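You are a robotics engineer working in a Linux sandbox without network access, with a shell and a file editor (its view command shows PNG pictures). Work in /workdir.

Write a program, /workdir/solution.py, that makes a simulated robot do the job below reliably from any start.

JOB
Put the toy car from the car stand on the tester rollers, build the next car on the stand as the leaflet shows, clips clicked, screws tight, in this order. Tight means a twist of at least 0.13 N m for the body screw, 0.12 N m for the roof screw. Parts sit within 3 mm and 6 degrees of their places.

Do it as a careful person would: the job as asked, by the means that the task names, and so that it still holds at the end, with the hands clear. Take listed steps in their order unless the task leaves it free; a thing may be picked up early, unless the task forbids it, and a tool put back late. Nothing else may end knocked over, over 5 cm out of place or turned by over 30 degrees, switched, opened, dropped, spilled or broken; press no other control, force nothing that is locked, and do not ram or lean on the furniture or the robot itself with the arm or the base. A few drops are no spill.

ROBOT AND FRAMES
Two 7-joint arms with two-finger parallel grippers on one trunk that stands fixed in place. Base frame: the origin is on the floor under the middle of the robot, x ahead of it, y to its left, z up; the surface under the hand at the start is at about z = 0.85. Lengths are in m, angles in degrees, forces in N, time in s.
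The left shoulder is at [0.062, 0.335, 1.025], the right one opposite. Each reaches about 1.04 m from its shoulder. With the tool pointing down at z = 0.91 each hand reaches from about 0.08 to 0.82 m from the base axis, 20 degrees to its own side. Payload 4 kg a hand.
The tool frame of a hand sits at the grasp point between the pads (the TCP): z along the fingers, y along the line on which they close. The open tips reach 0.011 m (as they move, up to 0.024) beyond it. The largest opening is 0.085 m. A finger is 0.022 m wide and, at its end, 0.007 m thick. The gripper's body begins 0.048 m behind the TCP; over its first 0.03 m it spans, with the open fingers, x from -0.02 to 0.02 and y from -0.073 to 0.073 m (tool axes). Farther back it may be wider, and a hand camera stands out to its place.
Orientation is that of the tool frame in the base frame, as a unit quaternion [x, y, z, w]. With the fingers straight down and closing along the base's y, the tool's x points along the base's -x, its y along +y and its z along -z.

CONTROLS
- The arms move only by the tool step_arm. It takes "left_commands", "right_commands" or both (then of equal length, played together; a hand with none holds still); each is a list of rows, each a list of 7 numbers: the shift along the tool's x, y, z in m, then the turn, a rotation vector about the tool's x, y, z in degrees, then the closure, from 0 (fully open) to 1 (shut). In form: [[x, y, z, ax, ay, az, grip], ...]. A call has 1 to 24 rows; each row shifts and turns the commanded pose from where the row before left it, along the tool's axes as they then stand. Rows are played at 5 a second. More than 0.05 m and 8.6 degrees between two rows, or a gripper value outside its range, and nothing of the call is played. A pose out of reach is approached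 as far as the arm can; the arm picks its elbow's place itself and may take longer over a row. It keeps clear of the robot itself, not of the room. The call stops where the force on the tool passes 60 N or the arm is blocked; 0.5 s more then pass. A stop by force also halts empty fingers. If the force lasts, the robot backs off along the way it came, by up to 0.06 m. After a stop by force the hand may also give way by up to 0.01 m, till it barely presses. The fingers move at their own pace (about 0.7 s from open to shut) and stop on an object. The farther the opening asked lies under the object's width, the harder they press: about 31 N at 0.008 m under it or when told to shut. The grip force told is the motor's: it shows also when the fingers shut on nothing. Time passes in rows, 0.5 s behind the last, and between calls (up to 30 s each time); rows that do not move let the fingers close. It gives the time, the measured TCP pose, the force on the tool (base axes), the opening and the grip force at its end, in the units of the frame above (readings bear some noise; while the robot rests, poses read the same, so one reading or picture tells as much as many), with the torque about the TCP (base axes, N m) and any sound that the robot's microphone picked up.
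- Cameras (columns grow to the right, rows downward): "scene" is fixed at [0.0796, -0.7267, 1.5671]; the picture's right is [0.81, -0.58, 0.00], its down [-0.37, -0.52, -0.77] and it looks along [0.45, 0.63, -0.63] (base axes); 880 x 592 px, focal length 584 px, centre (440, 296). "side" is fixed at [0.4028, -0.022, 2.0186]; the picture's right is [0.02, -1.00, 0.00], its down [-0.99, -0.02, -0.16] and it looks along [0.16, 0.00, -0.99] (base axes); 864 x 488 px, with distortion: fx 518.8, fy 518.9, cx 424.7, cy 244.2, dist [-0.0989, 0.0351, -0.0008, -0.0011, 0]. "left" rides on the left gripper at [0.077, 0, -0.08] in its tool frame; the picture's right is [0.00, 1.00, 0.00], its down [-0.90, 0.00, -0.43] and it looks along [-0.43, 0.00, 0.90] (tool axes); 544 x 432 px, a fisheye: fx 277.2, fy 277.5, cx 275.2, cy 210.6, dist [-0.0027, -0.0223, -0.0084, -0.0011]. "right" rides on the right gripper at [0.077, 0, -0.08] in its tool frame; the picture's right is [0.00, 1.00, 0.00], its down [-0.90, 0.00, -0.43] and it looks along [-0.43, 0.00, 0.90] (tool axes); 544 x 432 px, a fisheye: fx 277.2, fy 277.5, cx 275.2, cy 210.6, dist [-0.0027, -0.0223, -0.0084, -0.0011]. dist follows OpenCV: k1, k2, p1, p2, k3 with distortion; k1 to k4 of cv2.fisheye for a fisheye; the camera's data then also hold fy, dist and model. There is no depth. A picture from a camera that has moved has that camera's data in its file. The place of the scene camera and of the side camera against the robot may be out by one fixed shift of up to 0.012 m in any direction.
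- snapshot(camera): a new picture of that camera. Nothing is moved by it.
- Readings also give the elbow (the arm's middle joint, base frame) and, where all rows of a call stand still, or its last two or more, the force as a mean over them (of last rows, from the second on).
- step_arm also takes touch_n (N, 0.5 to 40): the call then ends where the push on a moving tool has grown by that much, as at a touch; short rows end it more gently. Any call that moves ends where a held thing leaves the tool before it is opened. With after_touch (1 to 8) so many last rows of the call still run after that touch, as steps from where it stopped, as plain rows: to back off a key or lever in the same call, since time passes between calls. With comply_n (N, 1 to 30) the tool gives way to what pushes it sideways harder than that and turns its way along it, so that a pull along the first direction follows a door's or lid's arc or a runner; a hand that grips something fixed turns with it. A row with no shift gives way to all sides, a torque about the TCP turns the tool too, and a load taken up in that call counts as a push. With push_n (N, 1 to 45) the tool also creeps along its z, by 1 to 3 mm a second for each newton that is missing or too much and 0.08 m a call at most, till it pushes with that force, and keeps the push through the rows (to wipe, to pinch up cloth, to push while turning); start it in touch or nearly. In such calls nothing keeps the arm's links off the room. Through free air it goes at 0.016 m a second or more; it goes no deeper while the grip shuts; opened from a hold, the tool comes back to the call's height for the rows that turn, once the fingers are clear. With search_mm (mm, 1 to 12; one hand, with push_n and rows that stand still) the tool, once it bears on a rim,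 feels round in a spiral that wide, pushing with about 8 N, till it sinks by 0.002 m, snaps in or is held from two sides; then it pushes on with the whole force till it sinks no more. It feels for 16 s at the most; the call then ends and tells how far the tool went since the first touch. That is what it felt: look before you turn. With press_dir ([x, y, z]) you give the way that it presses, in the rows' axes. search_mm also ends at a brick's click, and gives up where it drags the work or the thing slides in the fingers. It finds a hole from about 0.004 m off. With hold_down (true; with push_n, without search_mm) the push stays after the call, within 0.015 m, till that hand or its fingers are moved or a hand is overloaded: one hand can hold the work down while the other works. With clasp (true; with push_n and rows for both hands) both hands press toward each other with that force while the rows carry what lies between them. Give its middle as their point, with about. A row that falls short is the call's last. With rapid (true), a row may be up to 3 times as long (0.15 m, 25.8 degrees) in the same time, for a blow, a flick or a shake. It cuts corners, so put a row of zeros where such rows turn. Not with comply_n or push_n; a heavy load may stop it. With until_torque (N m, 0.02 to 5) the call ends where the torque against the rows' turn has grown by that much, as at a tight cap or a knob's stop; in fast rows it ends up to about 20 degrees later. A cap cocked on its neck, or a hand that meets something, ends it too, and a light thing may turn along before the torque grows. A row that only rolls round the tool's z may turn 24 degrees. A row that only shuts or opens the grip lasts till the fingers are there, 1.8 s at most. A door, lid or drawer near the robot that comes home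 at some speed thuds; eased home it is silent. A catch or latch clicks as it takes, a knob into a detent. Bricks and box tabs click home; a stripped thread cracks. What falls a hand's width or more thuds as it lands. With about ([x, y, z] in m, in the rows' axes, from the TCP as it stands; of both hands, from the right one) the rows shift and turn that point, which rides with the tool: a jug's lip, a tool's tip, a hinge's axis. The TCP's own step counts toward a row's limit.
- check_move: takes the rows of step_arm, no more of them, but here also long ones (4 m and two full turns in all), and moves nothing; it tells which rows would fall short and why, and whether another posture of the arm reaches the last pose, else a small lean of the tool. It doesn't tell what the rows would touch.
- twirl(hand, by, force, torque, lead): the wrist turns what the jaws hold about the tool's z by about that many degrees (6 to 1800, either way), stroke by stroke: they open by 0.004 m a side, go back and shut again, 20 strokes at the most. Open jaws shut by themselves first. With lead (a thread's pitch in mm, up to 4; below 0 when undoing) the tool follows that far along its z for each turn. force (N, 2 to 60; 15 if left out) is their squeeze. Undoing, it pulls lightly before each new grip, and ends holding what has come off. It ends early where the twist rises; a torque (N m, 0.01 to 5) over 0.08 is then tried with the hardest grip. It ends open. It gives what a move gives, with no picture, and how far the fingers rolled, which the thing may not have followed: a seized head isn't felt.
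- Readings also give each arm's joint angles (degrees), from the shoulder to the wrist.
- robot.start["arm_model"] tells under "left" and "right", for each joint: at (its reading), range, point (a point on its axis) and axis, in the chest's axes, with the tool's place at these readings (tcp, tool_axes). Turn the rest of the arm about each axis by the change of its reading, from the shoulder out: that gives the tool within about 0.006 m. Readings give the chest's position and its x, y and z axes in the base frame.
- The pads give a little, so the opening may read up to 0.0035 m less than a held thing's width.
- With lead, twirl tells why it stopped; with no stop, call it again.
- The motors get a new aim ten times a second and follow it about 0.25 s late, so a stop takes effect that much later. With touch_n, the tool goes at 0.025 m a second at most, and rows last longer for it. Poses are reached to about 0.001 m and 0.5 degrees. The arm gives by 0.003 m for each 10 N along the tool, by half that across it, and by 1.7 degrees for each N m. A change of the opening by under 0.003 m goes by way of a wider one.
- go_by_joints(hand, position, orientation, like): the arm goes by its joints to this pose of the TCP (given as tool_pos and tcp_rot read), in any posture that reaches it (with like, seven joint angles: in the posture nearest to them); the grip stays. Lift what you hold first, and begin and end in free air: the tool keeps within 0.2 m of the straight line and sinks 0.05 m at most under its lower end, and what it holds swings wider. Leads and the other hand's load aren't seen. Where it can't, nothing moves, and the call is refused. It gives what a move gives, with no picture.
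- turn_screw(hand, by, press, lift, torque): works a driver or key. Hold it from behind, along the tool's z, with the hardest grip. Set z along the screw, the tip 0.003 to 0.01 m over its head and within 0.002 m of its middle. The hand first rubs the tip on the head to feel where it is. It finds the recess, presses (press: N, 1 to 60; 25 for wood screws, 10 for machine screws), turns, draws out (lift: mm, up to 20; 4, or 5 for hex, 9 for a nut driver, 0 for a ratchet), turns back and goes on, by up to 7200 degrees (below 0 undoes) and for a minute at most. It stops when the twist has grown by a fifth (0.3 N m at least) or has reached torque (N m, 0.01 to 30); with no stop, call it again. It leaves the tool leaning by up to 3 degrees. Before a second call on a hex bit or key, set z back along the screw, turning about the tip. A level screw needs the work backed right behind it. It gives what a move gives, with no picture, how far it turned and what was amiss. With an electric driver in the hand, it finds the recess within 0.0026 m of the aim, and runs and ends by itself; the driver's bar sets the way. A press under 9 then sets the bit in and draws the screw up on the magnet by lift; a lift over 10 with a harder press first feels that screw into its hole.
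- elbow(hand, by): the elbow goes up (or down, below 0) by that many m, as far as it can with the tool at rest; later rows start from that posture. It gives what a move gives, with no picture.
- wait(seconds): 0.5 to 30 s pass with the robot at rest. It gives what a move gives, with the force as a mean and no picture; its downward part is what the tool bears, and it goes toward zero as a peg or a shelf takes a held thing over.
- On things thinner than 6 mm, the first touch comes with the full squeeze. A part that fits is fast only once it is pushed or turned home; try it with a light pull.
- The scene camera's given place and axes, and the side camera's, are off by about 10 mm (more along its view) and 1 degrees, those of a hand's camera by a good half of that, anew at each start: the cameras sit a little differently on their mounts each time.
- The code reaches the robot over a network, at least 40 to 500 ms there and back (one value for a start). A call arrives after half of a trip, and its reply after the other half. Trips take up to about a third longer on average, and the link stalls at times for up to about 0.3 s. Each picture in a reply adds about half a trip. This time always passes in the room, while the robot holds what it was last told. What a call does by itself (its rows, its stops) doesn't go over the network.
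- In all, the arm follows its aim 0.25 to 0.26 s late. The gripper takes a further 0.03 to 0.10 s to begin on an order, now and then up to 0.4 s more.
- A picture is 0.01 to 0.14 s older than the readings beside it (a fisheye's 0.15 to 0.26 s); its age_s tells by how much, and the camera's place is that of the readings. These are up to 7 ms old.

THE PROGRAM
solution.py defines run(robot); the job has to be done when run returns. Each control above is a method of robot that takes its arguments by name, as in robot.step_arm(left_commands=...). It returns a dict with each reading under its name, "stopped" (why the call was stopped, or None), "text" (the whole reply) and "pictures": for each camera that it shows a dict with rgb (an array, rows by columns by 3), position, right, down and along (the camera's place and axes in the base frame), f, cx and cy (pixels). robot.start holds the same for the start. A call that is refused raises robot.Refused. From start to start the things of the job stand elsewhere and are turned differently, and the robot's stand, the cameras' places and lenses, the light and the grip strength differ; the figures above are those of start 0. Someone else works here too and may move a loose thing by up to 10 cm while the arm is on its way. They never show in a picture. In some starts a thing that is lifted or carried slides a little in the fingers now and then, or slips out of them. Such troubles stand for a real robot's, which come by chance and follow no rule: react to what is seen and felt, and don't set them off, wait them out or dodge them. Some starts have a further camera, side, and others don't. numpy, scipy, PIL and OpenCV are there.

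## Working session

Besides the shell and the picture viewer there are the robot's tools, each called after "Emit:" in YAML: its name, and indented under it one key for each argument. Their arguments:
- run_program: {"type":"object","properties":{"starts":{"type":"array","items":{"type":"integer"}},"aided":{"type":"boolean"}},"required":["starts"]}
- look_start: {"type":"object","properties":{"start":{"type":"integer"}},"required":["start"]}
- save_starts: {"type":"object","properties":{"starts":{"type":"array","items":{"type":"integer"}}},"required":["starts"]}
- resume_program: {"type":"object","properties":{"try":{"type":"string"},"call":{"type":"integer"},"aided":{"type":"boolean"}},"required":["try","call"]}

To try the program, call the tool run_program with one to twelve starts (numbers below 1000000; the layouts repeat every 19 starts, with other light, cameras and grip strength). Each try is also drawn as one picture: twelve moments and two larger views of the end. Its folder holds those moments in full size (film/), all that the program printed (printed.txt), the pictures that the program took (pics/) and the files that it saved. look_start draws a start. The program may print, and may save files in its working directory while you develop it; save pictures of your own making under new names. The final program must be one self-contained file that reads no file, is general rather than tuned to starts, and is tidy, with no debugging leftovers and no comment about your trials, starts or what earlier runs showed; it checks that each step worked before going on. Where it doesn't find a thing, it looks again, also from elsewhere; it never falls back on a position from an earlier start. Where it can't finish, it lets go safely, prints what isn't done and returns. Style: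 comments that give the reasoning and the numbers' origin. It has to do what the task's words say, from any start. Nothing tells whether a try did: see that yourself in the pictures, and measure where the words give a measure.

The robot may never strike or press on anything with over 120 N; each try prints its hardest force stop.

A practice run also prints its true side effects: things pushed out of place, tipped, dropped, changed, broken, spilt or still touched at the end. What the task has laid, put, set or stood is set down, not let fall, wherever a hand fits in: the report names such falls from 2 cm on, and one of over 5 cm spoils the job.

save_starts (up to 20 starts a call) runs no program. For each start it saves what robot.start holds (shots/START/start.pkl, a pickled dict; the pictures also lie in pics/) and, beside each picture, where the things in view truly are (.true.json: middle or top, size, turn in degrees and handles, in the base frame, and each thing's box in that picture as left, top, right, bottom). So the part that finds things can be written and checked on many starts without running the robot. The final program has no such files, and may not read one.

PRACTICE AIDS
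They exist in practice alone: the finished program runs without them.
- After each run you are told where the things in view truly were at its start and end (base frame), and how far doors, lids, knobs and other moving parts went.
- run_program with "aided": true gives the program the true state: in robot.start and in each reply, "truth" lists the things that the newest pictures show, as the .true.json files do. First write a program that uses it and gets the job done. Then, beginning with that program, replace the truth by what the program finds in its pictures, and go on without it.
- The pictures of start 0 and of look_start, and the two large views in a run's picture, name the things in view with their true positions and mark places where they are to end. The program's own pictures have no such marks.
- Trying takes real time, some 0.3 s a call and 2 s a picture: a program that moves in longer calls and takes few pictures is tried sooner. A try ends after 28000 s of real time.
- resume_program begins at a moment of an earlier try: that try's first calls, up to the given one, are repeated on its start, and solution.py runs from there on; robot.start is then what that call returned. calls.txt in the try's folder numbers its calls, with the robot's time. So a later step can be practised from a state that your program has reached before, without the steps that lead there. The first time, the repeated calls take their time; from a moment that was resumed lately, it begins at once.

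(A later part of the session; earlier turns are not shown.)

```bash
cd /workdir && awk '/== roof/{f=1} f' runs/023_start74/log.txt | cut -c1-220 | head -220
```

```text
== roof at #407 1117s real 2060
#408 1121s l   [ 301.4  551.4 1152.3] y119.9 [ 0.1 -0.3] F [-0.8, 0.1, -0.1] Tz 0.01 w 22.6 0.0 J [-106   27 -101   84   27  100   70]  
#409 1124s r   [ 356.4 -301.5  937.8] y-118.1 [-12.7   6.6] F [0.5, 0.4, 0.5] Tz 0.02 w 60.4 0.2 J [ 41  14  31 116   4  61  49]  
#410 snap
#411 1130s r   [ 344.3 -318.6  945.8] y72.7 [11.5 -6.3] F [0.0, 0.6, -0.3] Tz 0.03 w 60.4 0.1 J [ 37   0  50 129 -17  48 -83]  
#412 1132s r   [ 343.1 -320.   938.4] y61.6 [12.8 -7.3] F [0.3, 0.1, 0.6] Tz -0.01 w 60.4 0.1 J [ 35   1  51 131 -21  47 -89]  
#413 snap
  FIND roof (0, 18) 0.48 [ 348.7 -322.1  877.8] y-1.6 t179.0
  STUDY roof 0.53 [ 348.8 -322.1  877.8] y-161.1 t179.0 from [ 0.2 13.2 10.5] y86.2 t173.7 n2
  PLAN left g54 c11.1 RELAY [346.3 204.7 871.4] y0.0 t80.0
#414 1141s r   [ 299.4 -544.9 1144.3] y-125.4 [ 0.6 -0.7] F [-0.7, -0.3, -0.5] Tz 0.0 w 60.4 0.0 J [ 76 -40  62  89  36 108  47]  
#415 1142s r   [ 298.6 -550.9 1150.3] y-119.8 [ 0.4 -0.2] F [-0.7, 0.7, -0.2] Tz 0.03 w 60.4 0.1 J [ 75 -38  64  87  36 108  56]  
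#416 1148s l   [ 346.7 -310.8  913.9] y89.7 [-60.9   0.1] F [-1.0, 0.1, 0.1] Tz -0.03 w 64.7 0.1 J [ 20  60 -56 101  -2 -11  57]  
#417 1148s l   [ 346.9 -310.9  914.2] y89.7 [-60.9   0.1] F [0.2, 0.1, -0.5] Tz 0.01 w 64.7 0.0 J [ 20  60 -56 100  -2 -11  57]  
#418 snap
  FIT confirm roof q0.75 moved [ 0.   0.9 -0.1] r[3.2 0.3 0.3]
  COL confirm 0.84
  FIT confirm roof q0.66 moved [-0.   0.2  0.1] r[0.2 0.2 0.1]
#419 1151s l   [ 346.2 -311.7  901.1] y90.0 [-61.3   0.3] F [0.2, 1.4, 0.7] Tz 0.01 w 65.7 0.1 J [ 20  62 -56 101  -1 -13  57]  
#420 1154s l   [ 348.7 -312.6  900.7] y89.8 [-61.    0.1] F [0.1, 0.0, 0.4] Tz 0.0 w 65.1 0.1 J [ 20  62 -56 100  -1 -12  57]  
#421 1155s l  {'touch_n': 5} [ 348.8 -312.9  890.6] y89.7 [-61.    0.2] F [0.3, 0.5, -0.4] Tz -0.02 w 65.1 0.0 J [ 20  63 -55 100   0 -13  57]  
#422 1157s l   [ 349.8 -312.9  890.3] y89.8 [-60.8   0.1] F [-0.4, 0.1, 0.0] Tz 0.03 w 54.1 36.7 J [ 20  63 -55 100   0 -13  57]  
  ROUTE roof lift 12 low [34, 32, 24, 24, 24, 34, 26, 24, 28, 24, 25, 29, 27, 25, 24]
#423 1159s l   [ 348.3 -311.6  904.3] y89.7 [-60.9   0.2] F [-0.4, 0.7, 0.0] Tz -0.02 w 54.1 36.5 J [ 20  61 -56 100  -1 -12  57]  
#424 1161s l   [ 375.8 -169.8  916. ] y137.3 [-55.8  -0.2] F [1.5, 0.3, 0.2] Tz -0.09 w 0.0 20.6 J [ -1  56 -63 114 -20  -5  34]  stopped in row 9 (left hand): the held thing left the tool; the commanded pose is now the 
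  TROUBLE it slipped out of the fingers
#425 1162s l   [ 374.3 -170.7  914.9] y137.0 [-55.8   0.1] F [0.9, -0.8, -0.3] Tz 0.0 w 10.1 0.0 J [ -1  56 -63 114 -20  -5  34]  
#426 1164s l   [ 373.8 -170.8  954.9] y137.0 [-55.8  -0.1] F [-0.3, 0.8, 0.2] Tz -0.01 w 10.1 0.1 J [ -2  50 -63 112 -22   0  31]  
#427 1168s l   [ 595.3  246.4 1001.3] y-158.8 [ 0.1 -0.8] F [-0.3, 0.5, 0.0] Tz 0.0 w 60.4 0.1 J [  6  34  -6  69   4  77 -32]  
#428 snap
#429 1174s l   [ 594.9  246.4 1000.6] y22.6 [0.1 0.1] F [-0.6, 0.3, 0.4] Tz 0.0 w 60.4 0.1 J [-14  41 -47  67  29  84 128]  
#430 1175s l   [ 596.   246.4 1000.7] y21.2 [0.1 0.1] F [-0.2, -0.4, -0.7] Tz -0.01 w 60.4 0.0 J [-14  42 -48  66  30  84 130]  
#431 snap
  TRACK n2 moved [-0.1 -0.1] 0.1
#432 1180s l   [ 361.3 -189.4  929. ] y48.3 [ 10.9 -10. ] F [-0.8, 0.0, -0.2] Tz 0.0 w 60.4 0.0 J [ 56  53 -30  52  36  89  51]  
#433 snap
#434 1185s l   [ 378.7 -182.4  928.2] y168.4 [ 3.  13.9] F [1.1, -0.4, 0.4] Tz -0.03 w 60.4 0.0 J [ 48  56 -17  41   4  94 -47]  
#435 snap
#436 1190s l   [ 370.7 -169.   930.8] y-101.8 [-14.    2.5] F [0.1, 0.0, 0.4] Tz -0.08 w 60.4 0.0 J [  52   36    0   79  -12   56 -125]  
#437 snap
  FIND roof (0, np.float64(22.0)) 1.07 [ 353.5 -193.5  853.7] y11.0 t0.3
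  STUDY roof 1.07 [ 353.5 -193.5  853.7] y11.1 from [-14.3 -17.8   3.7] y22.2 n3
  PLAN left g4 c15.7 final
#438 1197s l   [ 350.7 -195.9  890.8] y100.4 [ 0.4 -0.3] F [-0.1, -0.4, 0.0] Tz 0.02 w 70.2 0.0 J [ 48  51 -30  63  24  72   4]  
#439 1198s l   [ 350.7 -196.   891.7] y100.6 [ 0.4 -0.3] F [-0.9, -0.3, 1.5] Tz -0.03 w 70.2 0.0 J [ 48  50 -30  63  24  72   4]  
#440 snap
  FIT confirm roof q0.83 moved [0.  0.4 0. ] r[ 0.   0.  -0.2]
  COL confirm 1.12
  FIT confirm roof q0.84 moved [0.  0.1 0.1] r[ 0.   0.  -0.1]
#441 1201s l   [ 350.8 -194.8  879.7] y100.3 [ 0.3 -0.4] F [-0.4, 0.1, -0.8] Tz -0.03 w 70.2 0.1 J [ 48  51 -30  64  24  71   4]  
#442 1204s l   [ 353.9 -193.1  880.5] y100.8 [-0.1  0.1] F [0.5, -0.2, -0.3] Tz 0.0 w 70.2 0.1 J [ 46  51 -31  64  25  71   3]  
#443 1205s l  {'touch_n': 5} [ 353.7 -194.5  875.1] y100.8 [-0.1  0.1] F [0.8, -0.7, 0.3] Tz -0.01 w 70.2 0.0 J [ 47  52 -31  64  25  70   3]  
#444 1207s l   [ 353.6 -194.4  875.2] y100.8 [-0.1  0.1] F [0.0, -0.3, 0.8] Tz 0.0 w 56.3 36.3 J [ 47  52 -31  64  25  70   3]  
  ROUTE roof lift 21 low [24, 36, 45, 45, 33, 33, 35, 35, 35, 55, 75, 93, 103, 105, 108]
#445 1209s l   [ 353.2 -194.2  894.8] y100.8 [-0.1  0.1] F [-0.3, 0.0, -0.2] Tz 0.01 w 56.3 35.8 J [ 47  50 -31  63  24  73   4]  
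#446 1212s l   [464.    4.2 904.2] y79.5 [ 0.1 -0.2] F [1.9, 2.3, 0.3] Tz 0.0 w 0.0 30.0 J [ 17  42 -39  83  28  65  40]  stopped in row 12 (left hand): the held thing left the tool; the commanded pose is now the measure
  TROUBLE it slipped out of the fingers
#447 1213s l   [461.5   1.9 904.3] y79.4 [-0.2 -0.1] F [0.0, 0.1, 0.6] Tz -0.02 w 10.2 0.3 J [ 17  42 -39  83  28  65  40]  
#448 1214s l   [461.8   0.6 945.4] y79.4 [-0.2 -0.1] F [0.3, 0.2, 0.3] Tz 0.0 w 10.2 0.1 J [ 17  39 -40  79  26  71  42]  
#449 1217s l   [593.4 247.7 998.3] y21.8 [-0.5  0.7] F [-0.4, 0.2, -0.8] Tz 0.01 w 60.5 0.1 J [-17  45 -56  67  35  86 126]  
#450 snap
#451 1223s l   [592.5 249.2 999.3] y-160.0 [-0.2 -0.4] F [0.7, -0.1, 0.3] Tz -0.01 w 60.5 0.0 J [  1  34 -14  69   8  77 -34]  
#452 1224s l   [592.4 247.9 999.1] y-158.0 [-0.1 -0.5] F [0.1, -0.1, -0.3] Tz 0.01 w 60.5 0.0 J [  2  34 -13  69   7  77 -36]  
#453 snap
  TRACK n2 moved [-0.  -0.2] -0.1
#454 1229s l   [460.4  14.2 930.1] y-70.6 [-13.9  -4.7] F [0.6, -0.1, 0.3] Tz 0.02 w 60.5 0.0 J [  32   26    0   98  -13   46 -134]  
#455 snap
#456 1234s l   [473.8  -0.5 930.4] y169.2 [ 2.4 14.4] F [0.7, -0.2, 0.2] Tz 0.01 w 60.5 0.1 J [ 23  48 -27  61  11  87 -35]  
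#457 snap
#458 1240s l   [455.7  -6.7 930.1] y49.4 [10.6 -9.4] F [0.6, 0.5, 0.1] Tz 0.0 w 60.5 0.0 J [ 23  44 -48  80  45  79  54]  
#459 snap
  FIND roof (0, np.float64(22.0)) 0.31 [445.6 -14.9 867.5] y88.0 t169.2
  STUDY roof 0.87 [444.9 -12.6 864.3] y-19.6 t27.3 from [-15.8 -21.   14.3] y-9.1 t27.3 n3
  PLAN right g5 c11.2 RELAY [376.3 201.3 850. ] y0.0
#460 1247s l   [ 299.1  548.5 1149. ] y120.0 [-0.3  0. ] F [-0.5, 0.3, 0.7] Tz -0.01 w 60.5 0.1 J [-59   2 -17  86   0  93 102]  
  UNWIND right [75.0, -38.5, 63.7, 87.2, 35.7, 108.1, 55.5]
#461 1248s r   [ 298.9 -550.9 1150. ] y-119.8 [ 0.4 -0.2] F [0.2, -0.7, 0.4] Tz -0.03 w 70.2 0.1 J [ 75 -38  64  87  36 108  56]  
#462 1254s r go_by_joints {'position': [0.3, -0.55, 1.15], 'like': [-42.09343861654062, 0.0, 0.0, 90.0, 0.0, 90.0, 102.09343861654065], 'orientation': [0.8660254037844386, 0.5000000000000001, 0.0, 0.0]} [ 299.6 -549.9 11
#463 1259s r   [444.9 -22.8 925.6] y-109.7 [27.5  0.2] F [0.9, 0.4, -0.3] Tz 0.0 w 70.2 0.0 J [ 11  27 -17 105 -27  41  64]  
#464 snap
  FIT confirm roof q0.76 moved [ 0.5  0.4 -0.1] r[-2.6  0.   0.2]
  COL confirm 1.10
  FIT confirm roof q0.73 moved [ 0.2 -0.   0. ] r[-0.1 -0.  -0.2]
#465 1262s r   [445.6 -22.3 913.2] y-109.6 [27.3  0.2] F [0.2, -1.2, -1.1] Tz 0.01 w 70.2 0.1 J [ 10  28 -18 106 -27  39  65]  
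#466 1264s r   [445.9 -23.2 914.1] y-109.8 [27.  -0.1] F [0.3, -0.2, 0.1] Tz 0.0 w 70.2 0.0 J [ 11  28 -17 106 -27  39  64]  
#467 1267s r   [444.8 -23.1 913.9] y-109.9 [27.3  0. ] F [-0.6, -0.1, -0.1] Tz -0.01 w 70.2 0.2 J [ 11  28 -18 106 -27  38  65]  
#468 1270s r  {'touch_n': 5} [444.6 -22.7 882.2] y-109.9 [27.3  0. ] F [0.7, 0.6, -1.5] Tz -0.02 w 70.2 0.1 J [ 10  31 -19 108 -28  33  67]  
#469 1272s r   [444.6 -22.8 882.2] y-109.9 [27.3  0. ] F [0.3, 0.3, -0.1] Tz -0.03 w 57.0 36.2 J [ 10  31 -19 108 -28  33  67]  
  ROUTE roof lift 27 low [31, 34, 35, 35, 35, 27, 24]
#470 1274s r   [443.9 -22.9 909.8] y-109.9 [27.3  0. ] F [0.3, -0.9, -0.7] Tz -0.01 w 57.0 36.3 J [ 10  28 -18 106 -27  38  65]  
#471 1277s r   [376.3 201.2 892.2] y-90.0 [ 0.1 -0.2] F [1.0, 0.0, 0.4] Tz -0.01 w 57.0 36.5 J [58 49 -2 59  2 72 30]  
#472 1280s r  {'touch_n': 3} [376.6 201.2 870.2] y-90.0 [ 0.1 -0.2] F [0.2, 0.4, 0.1] Tz 0.0 w 57.0 37.0 J [58 50 -2 61  2 69 30]  TOUCH
#473 1281s r   [375.7 200.5 870.4] y-90.0 [ 0.2 -0.2] F [-0.7, -0.2, -0.3] Tz -0.01 w 60.7 0.0 J [58 50 -2 61  2 68 30]  
#474 1283s r   [376.2 201.  915. ] y-90.0 [ 0.2 -0.2] F [0.2, 0.2, 0.0] Tz 0.01 w 60.7 0.0 J [58 48 -3 57  2 75 30]  
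#475 1288s r   [ 298.6 -551.5 1151.6] y-120.3 [-0.  -0.2] F [0.1, 0.1, -1.3] Tz -0.01 w 60.7 0.0 J [  4   0  49  87   0  93 104]  
#476 1292s l   [595.5 247.7 997.6] y21.9 [-0.2  0.8] F [0.1, -0.4, 1.5] Tz 0.01 w 60.5 0.0 J [-11  40 -41  66  25  82 132]  
#477 snap
#478 1298s l   [593.4 247.1 998.3] y-159.7 [-0.1 -0.2] F [-0.1, 0.5, 0.2] Tz -0.01 w 60.5 0.1 J [  9  33   0  69   0  77 -29]  
#479 1299s l   [593.5 247.4 998.4] y-158.3 [ 0.  -0.2] F [0.0, 0.4, -0.9] Tz 0.03 w 60.5 0.1 J [  9  33   0  69   0  77 -30]  
#480 snap
  TRACK n2 moved [-0.2  0.1] 0.1
#481 1304s l   [370.6 210.1 929.5] y-60.1 [-12.7  -7.3] F [-0.7, 0.0, 0.4] Tz -0.06 w 60.5 0.1 J [  22    6   13  127  -20   39 -115]  
#482 snap
#483 1310s l   [386.9 199.5 931. ] y-179.8 [-0.  14.8] F [-0.3, -0.1, -0.7] Tz 0.0 w 60.5 0.1 J [ 14  24  -5 101  -3  69 -18]  
#484 snap
#485 1315s l   [370.1 190.1 930.6] y60.0 [12.5 -7.2] F [0.1, 0.2, 0.4] Tz 0.02 w 60.5 0.1 J [ 14  16 -28 116  26  56  62]  
#486 snap
  FIND roof (0, 22) 0.99 [376.7 201.8 849.6] y0.2 t0.3
  STUDY roof 0.97 [376.7 201.8 849.6] y0.2 from [-0.  -0.3  0. ] y0.2 n3
  PLAN left g5 c10.2 final
#487 1323s l   [375.1 197.3 942.9] y-123.5 [ 1.8 -1.1] F [0.1, -0.3, 0.4] Tz 0.0 w 70.3 0.1 J [ 25  12   0 114   2  54 -82]  
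#488 1325s l   [375.5 198.2 887.7] y-89.7 [-0.2 -0. ] F [0.5, -0.5, 0.1] Tz 0.0 w 70.3 0.2 J [  27   17    6  120   -3   43 -110]  
#489 snap
  FIT confirm roof q0.74 moved [ 0.  -0.7  0.2] r[-0.  -0.  -0.2]
  COL confirm 1.09
  FIT confirm roof q0.74 moved [ 0.  -0.2  0.2] r[ 0.   0.  -0.1]
#490 1328s l   [376.9 199.1 875.7] y-89.7 [-0.2  0.2] F [-0.2, -0.1, -1.4] Tz 0.01 w 70.3 0.1 J [  26   19    6  120   -3   41 -109]  
#491 1331s l   [376.4 200.2 877.3] y-90.0 [ 0.  -0.2] F [0.4, 0.4, -0.4] Tz 0.02 w 70.3 0.1 J [  27   19    6  120   -3   41 -109]  
#492 1334s l   [377.8 200.  877.4] y-90.0 [0.1 0.2] F [0.1, 0.4, 0.1] Tz -0.03 w 70.3 0.0 J [  26   19    6  120   -3   42 -109]  
#493 1335s l  {'touch_n': 5} [376.5 201.3 871.3] y-90.0 [0.1 0.2] F [0.2, 0.0, 0.6] Tz 0.01 w 70.3 0.0 J [  26   20    6  120   -3   40 -109]  
#494 1336s l   [376.8 201.2 871.4] y-90.0 [0.  0.2] F [-0.1, 0.3, 0.2] Tz 0.01 w 56.6 36.8 J [  26   19    6  121   -3   40 -109]  
  ROUTE roof lift 24 low [24, 28, 48, 68, 88, 105, 105, 105]
#495 1338s l   [376.5 201.2 897. ] y-90.0 [0.1 0.2] F [-0.3, 0.3, -0.1] Tz 0.0 w 56.6 36.8 J [  27   16    6  118   -2   45 -109]  
#496 1342s l   [589.5 259.9 977.6] y-126.6 [-0.1  0.1] F [-0.1, -0.4, -0.2] Tz 0.0 w 0.1 27.6 J [  8  34   2  73  -1  74 -60]  stopped in row 13 (left hand): the held thing left the tool; the commanded pose is now the me
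  TROUBLE it slipped out of the fingers
#497 1343s l   [589.3 259.8 977.1] y-126.6 [-0.   0.3] F [-0.1, -0.6, 0.0] Tz 0.01 w 10.0 0.1 J [  8  34   2  73  -1  74 -60]  
#498 1345s l   [ 588.7  259.1 1018.5] y-126.6 [-0.1  0.1] F [-0.5, -0.2, 1.0] Tz 0.0 w 10.0 0.0 J [  9  32   2  68  -1  80 -60]  
#499 1347s l   [595.1 252.9 999.5] y-158.3 [ 0.1 -0.1] F [-0.4, 0.3, 0.1] Tz -0.02 w 60.4 0.1 J [  6  34  -5  68   3  78 -32]  
#500 snap
#501 1353s l   [593.8 252.4 999.7] y23.2 [-0.1  0.6] F [0.2, 0.1, 0.0] Tz -0.01 w 60.4 0.1 J [-14  41 -46  67  28  84 129]  
#502 1354s l   [593.8 252.2 999.7] y21.9 [-0.1  0.6] F [0.8, -0.2, 0.5] Tz 0.0 w 60.4 0.0 J [-14  41 -47  67  29  84 130]  
#503 snap
  TRACK n2 moved [0.2 0.1] -0.0
#504 1358s l   [541.2 241.3 972.3] y23.1 [  5.6 -13.2] F [0.0, -0.4, -1.2] Tz 0.0 w 60.4 0.1 J [-15  28 -45  96  36  59 114]  
#505 snap
#506 1363s l   [633.1 230.6 971.8] y143.1 [ 8.8 12.1] F [-0.3, -0.7, 0.5] Tz 0.01 w 60.4 0.1 J [  9  55 -13  36  16 104  21]  
#507 snap
#508 1368s l   [595.7 315.4 972.2] y-96.7 [-14.4   2.1] F [-0.1, -0.2, 0.2] Tz 0.0 w 60.4 0.1 J [ -5  36   3  70 -16  78 -72]  
#509 snap
  FIND roof (0, np.float64(22.0)) 
  STUDY roof 0.00 [589.7 260.2 850. ] y-36.6 from [0. 0. 0.] y0.0 n3
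#510 1372s l   [ 581.7  276.1 1047. ] y-60.0 [9.2 5.6] F [-0.8, -0.2, -0.5] Tz 0.06 w 60.4 0.1 J [  19   36   19   57   -2   94 -123]  
#511 snap
#512 1377s l   [ 606.3  261.2 1047.2] y-179.9 [  0.1 -10.4] F [-0.6, -0.5, 0.1] Tz -0.05 w 60.4 0.0 J [  1  27 -11  73   7  71 -13]  
#513 snap
#514 1382s l   [ 582.4  247.  1046.5] y60.1 [-9.2  5.4] F [0.0, 0.1, 0.1] Tz 0.01 w 60.4 0.1 J [-14  40 -40  58  14  92 101]  
#515 snap
  FIND roof (0, 18) 0.63 [518.1 301.1 857.5] y45.9 t177.5
  FIND roof (4, 28) 0.37 [508.8 280.3 875.3] y143.0 t102.9
  FIND roof (28, 52) 0.56 [518.1 301.1 857.8] y-122.2 t177.8 | 0.31 [513.9 281.  892.8] y155.8 t104.7
  FIND roof (52, 92) 0.26 [541.9 324.6 920.9] y-42.3 t85.8 | 0.11 [739.1 383.7 972.8] y-39.9 t113.2
#516 1394s l   [528.  296.7 932. ] y135.8 [10.1 10.6] F [0.4, -0.4, -0.3] Tz 0.0 w 60.4 0.1 J [  0  37 -16  79  17  79  25]  
#517 snap
#518 1399s l   [520.5 313.3 930.2] y-104.3 [-14.2   3.8] F [0.2, 0.2, -0.8] Tz 0.04 w 60.4 0.0 J [ -3  30   6  90 -18  67 -59]  
#519 snap
#520 1403s l   [510.3 311.3 931.3] y-44.1 [-10.  -10.1] F [0.9, 0.3, 0.6] Tz 0.02 w 60.4 0.0 J [   9   21   19  107  -25   47 -112]  
#521 snap
  FIND roof (0, 22) 0.69 [518.7 301.7 858. ] y120.0 t178.8
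  STUDY roof 0.69 [518.7 301.7 858. ] y121.0 t178.8 from [-0.1  0.8 -0.5] y0.3 t3.5 n3
  PLAN left g57 c10.5 RELAY [476.3 301.3 857. ] y0.0 t180.0
#522 1412s l   [510.2 309.4 929.5] y145.5 [-17.6 -23.5] F [0.9, 0.5, -1.0] Tz -0.01 w 53.2 0.1 J [-35  19 -29 119 -28  26  67]  
#523 1414s l   [509.6 309.4 897.8] y145.6 [-17.7 -23.4] F [0.1, 0.1, 0.3] Tz -0.02 w 53.2 0.0 J [-36  24 -30 122 -29  19  70]  
#524 snap
  FIT confirm roof q0.51 moved [ 0.1  0.2 -0. ] r[-0.7  0.1 -1. ]
  COL confirm 0.86
  FIT confirm roof q0.71 moved [ 0.   0.1 -0.1] r[-0.1 -0.3 -0.3]
#525 1417s l   [509.9 309.1 886.1] y146.1 [-17.6 -24. ] F [0.0, 1.1, 0.4] Tz -0.02 w 53.2 0.0 J [-37  26 -32 123 -30  15  72]  
#526 1419s l   [510.4 309.5 887.1] y146.0 [-17.8 -24.4] F [0.7, -0.7, -0.9] Tz 0.0 w 53.2 0.1 J [-38  26 -33 123 -30  15  72]  
#527 1422s l   [510.1 307.2 886.3] y145.9 [-17.6 -24.1] F [0.1, -0.7, -0.1] Tz 0.05 w 53.2 0.0 J [-36  26 -32 123 -30  15  71]  
#528 1423s l  {'touch_n': 5} [511.1 307.1 877.5] y145.9 [-17.6 -23.9] F [0.1, -0.6, -0.2] Tz -0.01 w 53.2 0.0 J [-36  27 -32 124 -30  13  72]  
#529 1425s l   [511.6 307.6 878.7] y146.1 [-17.3 -24.2] F [0.4, 0.2, 3.8] Tz -0.01 w 0.1 27.0 J [-36  27 -32 124 -30  13  72]  
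#530 1427s l   [510.7 306.7 877.5] y145.9 [-17.8 -24.1] F [-0.3, -1.2, 0.0] Tz 0.0 w 52.8 0.1 J [-37  28 -33 124 -30  13  72]  
  TROUBLE the fingers did not close on it
#531 1428s l   [510.7 308.4 917.5] y145.9 [-17.7 -24.3] F [-0.1, -0.3, -0.6] Tz 0.02 w 52.8 0.0 J [-37  21 -31 121 -29  22  69]  
#532 1432s l   [593.9 250.6 999.9] y-158.2 [-0.1 -0.7] F [0.9, 0.1, 0.9] Tz 0.01 w 59.5 0.0 J [ 13  33   8  70  -4  77 -27]  
#533 snap
#534 1438s l   [ 594.5  250.6 1000.2] y23.7 [-0.4  0.3] F [0.8, 0.1, -0.5] Tz 0.01 w 59.5 0.2 J [ -9  38 -34  67  20  81 134]  
#535 1439s l   [ 593.9  250.3 1000.3] y21.8 [-0.4  0.2] F [-1.0, 0.4, -0.2] Tz 0.01 w 59.5 0.1 J [ -9  38 -34  68  20  80 136]  
#536 snap
  TRACK n2 moved [ 0.  -0.2] -0.1
#537 1444s l   [524.3 293.7 931.4] y121.1 [12.4  7.4] F [0.5, 1.1, 0.7] Tz -0.02 w 59.5 0.1 J [ 7 34 -7 83 15 74 40]  
#538 snap
#539 1447s l   [528.  294.8 931. ] y150.9 [ 6.9 12.6] F [-0.8, -0.6, 0.2] Tz -0.05 w 59.5 0.1 J [ 7 37 -1 77  6 79 19]  
#540 snap
#541 1452s l   [511.5 311.8 931.2] y-59.1 [-12.7  -7.6] F [0.1, 0.2, 0.1] Tz 0.02 w 59.5 0.0 J [ 12  23  26 104 -30  54 -91]  
#542 1454s l   [511.4 311.9 931.5] y-59.1 [-12.7  -7.6] F [0.4, -0.4, 0.1] Tz -0.01 w 59.5 0.1 J [ 12  23  26 104 -30  54 -91]  
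#543 snap
  FIND roof (0, np.float64(22.378057215632886)) 0.50 [512.6 291.8 857.9] y55.7 t178.3
  STUDY roof 0.50 [512.6 291.8 857.9] y55.7 t178.3 from [ -0.6 -11.6   0.3] y-1.4 t0.9 n3
  PLAN left g57 c20.5 RELAY [476.3 301.3 857. ] y0.0 t180.0
#544 1463s l   [503.7 297.  900.1] y147.2 [-16.9 -23.4] F [0.0, 0.4, -0.4] Tz -0.01 w 53.1 0.0 J [-22  20 -15 124 -43  21  80]  
#545 1464s l   [503.8 297.1 900.4] y147.4 [-16.9 -23.4] F [0.3, 0.7, -0.5] Tz -0.01 w 53.1 0.0 J [-22  20 -15 124 -43  21  80]  
#546 snap
  FIT confirm roof q0.51 moved [ 0.1  0.6 -0. ] r[-0.6  0.2 -0.8]
  COL confirm 0.86
  FIT confirm roof q0.61 moved [ 0.1  0.1 -0.2] r[-0.1 -0.4 -0.1]
#547 1467s l   [503.5 297.4 886.8] y147.3 [-16.9 -24.3] F [0.3, -0.7, 0.2] Tz -0.01 w 53.1 0.0 J [-25  22 -20 125 -47  17  85]  
#548 1470s l   [503.3 297.7 886.9] y147.5 [-16.4 -23.9] F [0.3, 0.3, -0.5] Tz -0.01 w 53.1 0.0 J [-24  22 -18 125 -46  17  83]  
#549 1472s l   [503.6 297.1 885.6] y147.5 [-16.7 -23.8] F [-0.1, -0.2, 0.3] Tz -0.01 w 53.1 0.1 J [-25  22 -19 125 -47  17  84]  
#550 1474s l  {'touch_n': 5} [504.8 297.8 876.6] y147.5 [-16.7 -23.8] F [0.3, -0.4, -0.8] Tz 0.0 w 53.1 0.1 J [-26  24 -21 125 -48  15  86]  
#551 1476s l   [505.1 298.  878.3] y147.5 [-16.7 -24.1] F [-0.7, 0.5, 5.7] Tz -0.04 w 0.1 26.4 J [-26  24 -21 125 -48  15  86]  
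#552 1478s l   [505.5 297.9 878.5] y147.5 [-16.6 -24. ] F [0.6, 0.6, 0.3] Tz 0.0 w 53.0 0.1 J [-26  24 -20 125 -48  16  86]  
  TROUBLE the fingers did not close on it
#553 1479s l   [504.7 297.2 916.6] y147.5 [-16.6 -24. ] F [-0.7, 0.6, -0.6] Tz -0.02 w 53.0 0.0 J [-21  18 -14 123 -41  24  77]  
#554 1483s l   [ 595.8  250.  1000.9] y-158.3 [ 0.2 -0.2] F [-0.4, -0.3, 0.3] Tz 0.02 w 59.7 0.1 J [ 21  34  24  69 -13  79 -20]  
#555 snap
#556 1488s l   [ 594.9  250.8 1000.2] y23.1 [-0.1  0.4] F [0.0, 0.0, -0.1] Tz -0.02 w 59.7 0.0 J [ -2  36 -20  67  12  79 140]  
#557 1490s l   [595.2 250.  999.8] y21.7 [-0.1  0.5] F [0.5, -0.1, 0.2] Tz -0.01 w 59.7 0.1 J [ -2  36 -20  67  12  79 142]  
#558 snap
  TRACK n2 moved [ 0. -0.] 0.0
#559 1495s l   [516.  283.5 930.8] y115.6 [12.8  6.2] F [0.1, 0.3, 0.4] Tz 0.02 w 59.7 0.1 J [16 32  5 86  9 71 49]  
#560 snap
#561 1500s l   [513.1 303.7 932.2] y-94.5 [-14.5   1.1] F [-0.5, 0.1, -0.3] Tz -0.01 w 59.7 0.1 J [ 16  30  34  95 -32  68 -56]  
#562 1502s l   [513.  303.7 932.3] y-94.6 [-14.6   1.1] F [0.3, 0.2, 0.2] Tz 0.03 w 59.7 0.1 J [ 16  30  34  95 -32  68 -56]  
#563 snap
#564 1505s l   [503.1 298.6 931.9] y-34.5 [ -8.2 -11.8] F [-0.2, 0.0, 0.1] Tz -0.01 w 59.7 0.0 J [  34   23   49  111  -37   49 -111]  
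#565 snap
  FIND roof (0, 22) 0.61 [507.8 279.3 858. ] y107.1 t179.2
  STUDY roof 0.61 [507.8 279.3 858. ] y107.1 t179.2 from [ -2.8 -13.1   0. ] y-3.9 t1.1 n3
  PLAN left g57 c30.4 RELAY [476.3 301.3 857. ] y0.0 t180.0
```

```bash
cd /workdir && awk '/== roof/{f=1} f' runs/023_start74/log.txt | cut -c1-200 | tail -n +220 | grep -v "snap$" | head -120
```

```text
  PLAN left g57 c30.4 RELAY [476.3 301.3 857. ] y0.0 t180.0
#566 1516s l   [499.1 286.2 929.3] y150.6 [-15.2 -25.5] F [0.1, 0.3, -0.9] Tz 0.03 w 53.2 0.0 J [ -3  14   4 125 -48  25  78]  
#567 1517s l   [499.2 285.6 900.2] y150.9 [-15.1 -25.4] F [0.1, 0.6, 0.3] Tz 0.0 w 53.2 0.1 J [ -7  18  -1 127 -58  20  88]  
  FIT confirm roof q0.52 moved [-0.1  0.5 -0. ] r[-0.6  0.1 -0.1]
  COL confirm 0.86
  FIT confirm roof q0.72 moved [-0.   0.1 -0.1] r[-0.  -0.2 -0.1]
#569 1520s l   [499.7 285.5 886.8] y151.0 [-15.1 -25.5] F [0.3, 1.3, 0.0] Tz 0.0 w 53.2 0.0 J [-10  20  -4 128 -64  18  94]  
#570 1523s l   [498.2 285.2 886.5] y150.9 [-15.1 -26. ] F [0.2, 0.6, 0.5] Tz 0.02 w 53.2 0.0 J [-12  20  -6 129 -66  17  97]  
#571 1525s l   [497.7 284.4 885.6] y151.4 [-15.  -25.6] F [0.0, -0.2, -0.1] Tz 0.03 w 53.2 0.0 J [-11  20  -6 128 -65  17  96]  
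#572 1527s l  {'touch_n': 5} [497.7 284.2 876.5] y151.5 [-15.  -25.6] F [-0.8, 0.4, 1.0] Tz 0.01 w 53.2 0.0 J [-13  21  -8 129 -70  15 100]  
#573 1528s l   [498.1 284.9 878.5] y151.4 [-14.9 -25.7] F [-0.5, 0.5, 3.4] Tz 0.01 w 0.0 26.7 J [-13  21  -8 129 -69  15 100]  
#574 1530s l   [497.6 284.9 876.8] y151.1 [-15.3 -25.9] F [0.2, -0.2, 0.6] Tz 0.01 w 53.5 0.1 J [-14  21  -9 129 -71  15 102]  
  TROUBLE the fingers did not close on it
#575 1531s l   [498.8 285.4 915.8] y151.1 [-15.3 -25.9] F [-0.7, 0.7, 0.7] Tz 0.01 w 53.5 0.1 J [ -6  16   0 126 -54  22  83]  
#576 1535s l   [594.  251.  999.7] y-158.2 [ 0.  -0.8] F [0.0, -0.7, -0.5] Tz 0.03 w 60.9 0.0 J [ 28  35  36  71 -20  79 -15]  
#578 1541s l   [593.6 250.3 999.6] y23.1 [-0.1  0.3] F [-0.1, 0.0, 0.7] Tz 0.0 w 60.9 0.2 J [  6  34  -5  68   3  78 147]  
#579 1542s l   [ 593.5  250.4 1000.1] y21.8 [-0.3  0.2] F [-0.2, -0.3, -0.1] Tz -0.01 w 60.9 0.0 J [  6  34  -5  68   3  78 148]  
  TRACK n2 moved [-0.3  0.1] 0.1
#581 1547s l   [514.9 272.4 931. ] y136.8 [ 9.9 10.3] F [-0.4, -0.5, -0.1] Tz -0.02 w 60.9 0.1 J [26 36 24 82 -5 76 40]  
#583 1553s l   [504.2 290.4 930.2] y-73.0 [-13.7  -4.3] F [0.0, 0.8, 0.4] Tz 0.03 w 60.9 0.1 J [ 33  31  55 104 -44  66 -67]  
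#584 1554s l   [504.2 290.3 930.8] y-73.1 [-13.7  -4.4] F [0.7, -0.7, 0.1] Tz 0.03 w 60.9 0.1 J [ 33  30  55 104 -44  66 -67]  
#586 1557s l   [500.7 288.3 930.4] y-43.0 [-10.  -10.6] F [0.0, -0.4, -0.5] Tz -0.02 w 60.9 0.0 J [ 44  29  65 111 -48  58 -93]  
  FIND roof (0, np.float64(22.582888482584142)) 0.66 [494.2 247.  856.9] y61.6 t178.0
  STUDY roof 0.66 [494.2 247.  856.9] y61.6 t178.0 from [ -3.8 -34.8   1.5] y-8.3 t1.3 n3
  PLAN left g57 c40.7 RELAY [456.3 281.3 857. ] y0.0 t180.0
#588 1568s l   [484.8 249.9 896.7] y159.8 [-11.4 -26.3] F [0.5, -0.5, -0.5] Tz -0.03 w 53.8 0.1 J [ 12  16   9 131 -62  14  75]  
#589 1569s l   [485.2 249.8 897.6] y159.8 [-11.4 -26.4] F [0.1, -0.8, 0.2] Tz -0.02 w 53.8 0.0 J [ 12  16   9 131 -62  14  75]  
  FIT confirm roof q0.44 moved [ 1.1  0.2 -0. ] r[-0.  -0.   3.3]
  COL confirm 0.86
  FIT confirm roof q0.68 moved [ 0.4  0.4 -0.6] r[-0.3  0.6  0.5]
#591 1572s l   [484.8 252.2 887.4] y158.8 [-11.2 -25.9] F [0.3, 0.1, 0.1] Tz -0.01 w 53.8 0.1 J [  8  17   6 131 -65  12  80]  
#592 1575s l   [484.8 251.2 886.7] y159.2 [-11.  -25.5] F [0.2, -0.2, 0.1] Tz -0.04 w 53.8 0.0 J [ 10  17   7 131 -64  13  78]  
#593 1576s l  {'touch_n': 5} [484.4 251.5 876.5] y159.2 [-11.  -25.5] F [0.1, 0.5, 0.7] Tz 0.01 w 53.8 0.0 J [  5  19   2 131 -71  10  85]  
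#594 1578s l   [485.1 251.5 878.4] y159.3 [-11.1 -25.8] F [0.0, 1.4, 6.7] Tz 0.01 w 0.2 27.3 J [  5  19   1 131 -71  10  85]  
#595 1580s l   [484.5 251.4 878.7] y159.3 [-11.1 -25.8] F [-0.2, -0.5, -0.3] Tz 0.01 w 53.5 0.1 J [  5  18   2 131 -71  10  85]  
  TROUBLE the fingers did not close on it
#596 1581s l   [484.5 250.5 917.1] y158.9 [-11.3 -25.7] F [0.4, -0.4, 0.0] Tz -0.01 w 53.5 0.2 J [ 18  13  17 129 -48  18  62]  
#597 1585s l   [592.  248.7 998.1] y-158.2 [ 0.  -0.2] F [0.0, -0.3, 0.6] Tz 0.0 w 60.4 0.1 J [ 31  37  43  71 -25  81 -12]  
#599 1590s l   [ 593.6  250.2 1000.3] y23.2 [-0.4  0.3] F [-0.3, -0.5, 0.1] Tz 0.0 w 60.4 0.1 J [  8  34   0  68   0  78 149]  
#600 1592s l   [593.3 250.1 999.3] y21.9 [-0.4  0.4] F [0.8, -0.1, 0.0] Tz -0.01 w 60.4 0.0 J [  8  34   0  68   0  78 150]  
  TRACK n2 moved [ 0. -0.] -0.0
#602 1598s l   [504.3 242.3 931.1] y151.4 [ 6.8 12.8] F [-0.3, 0.9, -0.5] Tz 0.01 w 60.4 0.1 J [ 32  38  33  81 -14  80  30]  
#604 1603s l   [487.9 257.6 930. ] y-58.6 [-12.1  -7.6] F [0.2, 0.9, 0.4] Tz -0.02 w 60.4 0.1 J [ 47  31  67 110 -49  63 -80]  
#605 1604s l   [487.8 257.3 930.5] y-58.6 [-12.1  -7.6] F [0.3, -0.6, -1.0] Tz 0.01 w 60.4 0.2 J [ 47  31  67 110 -49  63 -80]  
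#607 1607s l   [483.3 252.2 931.3] y-28.2 [ -7.  -12.8] F [0.8, -0.1, 0.1] Tz 0.01 w 60.4 0.1 J [  60   33   79  115  -52   58 -109]  
  FIND roof (0, 22) 0.61 [492.2 231.3 856.3] y94.8 t172.9
  STUDY roof 0.61 [492.2 231.3 856.3] y94.8 t172.9 from [ -3.7 -15.4   0.9] y-4.7 t5.2 n3
  PLAN left g57 c50.7 RELAY [456.3 281.3 857. ] y0.0 t180.0
#609 1618s l   [482.6 235.9 909.8] y165.4 [-12.5 -23.7] F [0.0, -0.4, -0.5] Tz 0.01 w 53.1 0.1 J [ 30  15  29 128 -54  23  60]  
#610 1619s l   [483.  235.2 901.9] y165.5 [-12.5 -23.7] F [0.2, -0.1, 0.2] Tz -0.01 w 53.1 0.2 J [ 28  16  27 128 -58  22  64]  
  FIT confirm roof q0.49 moved [ 0.9 -0.5  0.1] r[1.  0.9 0.6]
  COL confirm 0.84
  FIT confirm roof q0.60 moved [ 0.2  0.  -0.1] r[0.  0.4 0.1]
#612 1622s l   [483.  235.3 889.5] y165.5 [-12.4 -23.2] F [0.1, -1.0, 0.8] Tz -0.01 w 53.1 0.1 J [ 27  18  27 129 -63  21  69]  
#613 1625s l   [483.4 235.6 890.2] y165.5 [-12.3 -23.1] F [-0.1, -0.9, -0.8] Tz -0.02 w 53.1 0.0 J [ 27  18  27 129 -62  21  68]  
#614 1627s l  {'touch_n': 5} [483.9 236.3 876.5] y165.5 [-12.3 -23.1] F [0.7, -0.7, 0.7] Tz 0.02 w 53.1 0.1 J [ 24  20  23 130 -69  20  75]  
#615 1628s l   [484.2 236.6 878. ] y165.6 [-12.2 -23.4] F [-0.5, 1.7, 3.6] Tz 0.0 w 0.1 29.5 J [ 24  20  23 130 -69  19  75]  
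#616 1630s l   [483.8 236.4 878.1] y165.6 [-12.1 -23.3] F [-0.6, 0.4, 0.6] Tz 0.02 w 53.3 0.2 J [ 24  20  23 130 -68  19  74]  
  TROUBLE the fingers did not close on it
#617 1632s l   [485.1 235.  916.8] y165.6 [-12.3 -23.3] F [-0.5, 0.2, 0.1] Tz 0.0 w 53.3 0.1 J [ 32  15  32 126 -50  24  55]  
#618 1635s l   [ 593.7  249.2 1000.6] y-158.0 [ 0.2 -0.3] F [0.5, 0.2, -0.1] Tz 0.0 w 60.3 0.1 J [ 35  39  52  70 -30  84  -9]  
#620 1641s l   [594.5 250.6 999.9] y23.3 [-0.2  0.5] F [0.0, 1.1, -1.0] Tz -0.02 w 60.3 0.2 J [ 13  34   9  68  -5  79 152]  
#621 1642s l   [ 593.6  249.8 1000.1] y21.9 [-0.3  0.4] F [0.3, 0.6, -0.1] Tz 0.01 w 60.3 0.1 J [ 13  34   9  68  -5  79 154]  
  TRACK n2 moved [ 0.1 -0.1] -0.0
#623 1645s l   [479.4 229.  932.9] y4.9 [  1.4 -14.4] F [0.1, -0.3, -0.4] Tz -0.01 w 60.3 0.1 J [ 23  16   7 113   6  38 154]  
#625 1651s l   [502.1 225.6 931.3] y154.8 [ 6.5 13.3] F [0.4, 0.2, -0.5] Tz -0.02 w 60.3 0.0 J [ 37  40  39  80 -18  82  28]  
#626 1652s l   [502.1 225.6 931.3] y154.7 [ 6.4 13.2] F [-1.0, 0.6, 0.4] Tz 0.02 w 60.3 0.0 J [ 37  40  39  81 -18  82  28]  
#628 1658s l   [484.  240.4 929.5] y-54.9 [-11.8  -8.3] F [0.4, 0.5, 0.1] Tz 0.05 w 60.3 0.1 J [ 55  36  77 111 -54  67 -80]  
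#629 1659s l   [485.  240.4 928.9] y-55.0 [-11.8  -8.2] F [-0.1, 0.9, -0.3] Tz 0.0 w 60.3 0.1 J [ 55  36  77 111 -54  67 -80]  
  FIND roof (0, 22) 0.59 [489.3 207.  857.9] y-88.5 t179.5
  STUDY roof 0.59 [489.3 207.  857.9] y-88.5 t179.5 from [ -3.8 -24.2   0.6] y-10.6 t7.1 n3
  PLAN left g57 c60.7 RELAY [446.3 271.3 857. ] y0.0 t180.0
#631 1668s l   [477.6 208.7 896.5] y174.7 [ -3.1 -30. ] F [-0.7, 0.4, -0.2] Tz -0.03 w 53.3 0.0 J [ 48  17  32 133 -36   4  22]  
  FIT confirm roof q0.49 moved [ 0.3  0.3 -0. ] r[-0.3 -0.1 -0.6]
  COL confirm 0.85
  FIT confirm roof q0.59 moved [ 0.1  0.1 -0.1] r[-0.1 -0.  -0.1]
#633 1671s l   [478.3 207.7 886.3] y174.8 [ -3.  -30.2] F [0.9, -0.2, 0.6] Tz -0.04 w 53.3 0.2 J [ 43  18  26 133 -38   1  23]  
#634 1672s l  {'touch_n': 5} [478.7 208.3 876.5] y174.9 [ -2.9 -30.2] F [0.0, -0.2, 1.0] Tz 0.0 w 53.3 0.2 J [ 38  20  20 134 -38  -2  22]  
#635 1673s l   [479.7 208.9 878.9] y174.7 [ -3.2 -30.4] F [0.2, -0.4, -0.7] Tz -0.03 w 0.0 26.9 J [ 37  19  19 134 -37  -2  22]  stopped in row 1 (left hand): the held thing left the tool; the command
  TROUBLE the move was stopped: stopped in row 1 (left hand): the held thing left the tool; the commanded pose is now the measured one
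#636 1675s l   [478.8 208.9 919.4] y174.7 [ -3.2 -30.4] F [0.3, 0.9, 0.1] Tz 0.0 w 0.0 26.9 J [ 60  15  46 131 -32   9  18]  
#637 1678s l   [ 594.8  250.5 1002.6] y-158.1 [ 0.1 -0.3] F [-0.6, 0.0, -0.2] Tz -0.02 w 59.7 0.0 J [ 36  40  55  70 -32  85  -7]  
#639 1684s l   [ 595.5  250.5 1001.3] y23.5 [-0.4  0.2] F [-0.5, -0.4, 0.0] Tz 0.02 w 59.7 0.1 J [ 15  34  13  68  -8  79 154]  
#640 1685s l   [ 594.8  250.6 1002.6] y22.1 [-0.4  0.2] F [0.6, -0.2, 0.4] Tz 0.02 w 59.7 0.0 J [ 15  34  13  68  -8  79 155]  
  TRACK n2 moved [0.1 0.2] -0.1
#642 1688s l   [480.  205.6 932.1] y1.7 [  0.5 -14.6] F [0.3, -0.3, 0.1] Tz -0.01 w 59.7 0.1 J [ 28  16  10 112   4  38 157]  
#644 1691s l   [480.4 201.7 932.9] y31.5 [  7.6 -12.4] F [-0.6, -0.1, -0.6] Tz -0.01 w 59.7 0.1 J [ 38  20  17 108   9  45 120]  
#646 1697s l   [502.2 206.9 934.4] y-178.5 [-0.5 14.4] F [0.3, -0.4, -0.2] Tz 0.03 w 59.7 0.1 J [ 39  42  47  80 -29  86   9]  
#647 1698s l   [502.3 206.8 934.9] y-178.6 [-0.4 14.2] F [0.2, 0.6, -0.8] Tz 0.03 w 59.7 0.1 J [ 39  42  47  80 -29  86   9]  
  FIND roof (0, np.float64(22.572713108265678)) 0.61 [492.7 212.5 858.5] y-77.7 t178.7
  STUDY roof 0.61 [492.7 212.5 858.5] y-80.8 t178.8 from [-2.9  5.8 -0.6] y1.8 t1.7 n3
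  PLAN left g57 c60.7 RELAY [456.3 281.3 857. ] y0.0 t180.0
#649 1705s l   [484.4 215.5 900.9] y172.6 [ -3.  -29.3] F [-0.5, -0.5, -0.1] Tz 0.01 w 52.9 0.1 J [ 48  17  35 131 -38   7  28]  
  FIT confirm roof q0.56 moved [-0.7  0.6 -0.1] r[-0.3  0.1 -0.8]
  COL confirm 0.76
  FIT confirm roof q0.67 moved [ 0.  -0.2 -0.3] r[ 0.3 -0.5  0.2]
#651 1708s l   [483.5 214.4 887.7] y172.4 [ -3.7 -29.7] F [-0.3, 0.8, 0.0] Tz 0.01 w 52.9 0.0 J [ 38  18  23 132 -41   2  30]  
#652 1711s l   [482.7 212.6 888. ] y172.8 [ -3.  -29.4] F [0.0, 0.6, -0.3] Tz -0.01 w 52.9 0.0 J [ 42  18  27 132 -41   3  29]  
#653 1713s l   [482.8 213.9 886.8] y172.9 [ -3.2 -29.3] F [0.7, 0.2, -0.4] Tz -0.01 w 52.9 0.0 J [ 40  18  25 132 -41   3  30]  
#654 1715s l  {'touch_n': 5} [481.7 213.7 877.1] y172.9 [ -3.2 -29.3] F [-0.7, -0.1, -0.4] Tz -0.04 w 52.9 0.0 J [ 35  19  18 133 -42   0  30]  
#655 1716s l   [482.2 214.1 878.7] y172.8 [ -3.4 -29.5] F [-0.7, -1.6, 4.4] Tz -0.01 w 0.0 26.8 J [ 34  19  18 133 -41   0  30]  
#656 1717s l   [482.2 213.9 877.5] y172.5 [ -3.4 -29. ] F [0.1, -0.4, -0.6] Tz 0.01 w 53.2 0.1 J [ 34  19  18 133 -41   0  30]  
  TROUBLE the fingers did not close on it
#657 1719s l   [482.3 213.9 917.7] y172.5 [ -3.5 -29. ] F [-1.6, -0.2, 0.3] Tz 0.04 w 53.2 0.1 J [ 55  15  44 130 -33  11  23]  
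== parking at #657 1719s real 2833
#658 1722s l   [ 300.2  549.7 1151. ] y119.9 [-0.1 -0.2] F [0.5, 0.8, -0.1] Tz 0.0 w 53.2 0.2 J [ 70 -32  69  87  30 103  64]  
#659 1723s r   [ 298.6 -550.7 1152. ] y-120.3 [-0.1 -0.2] F [-0.5, -0.4, 0.8] Tz -0.02 w 60.7 0.0 J [  4   0  48  87   0  93 104]  
END 1723.3 s real 2838 rss 376
```

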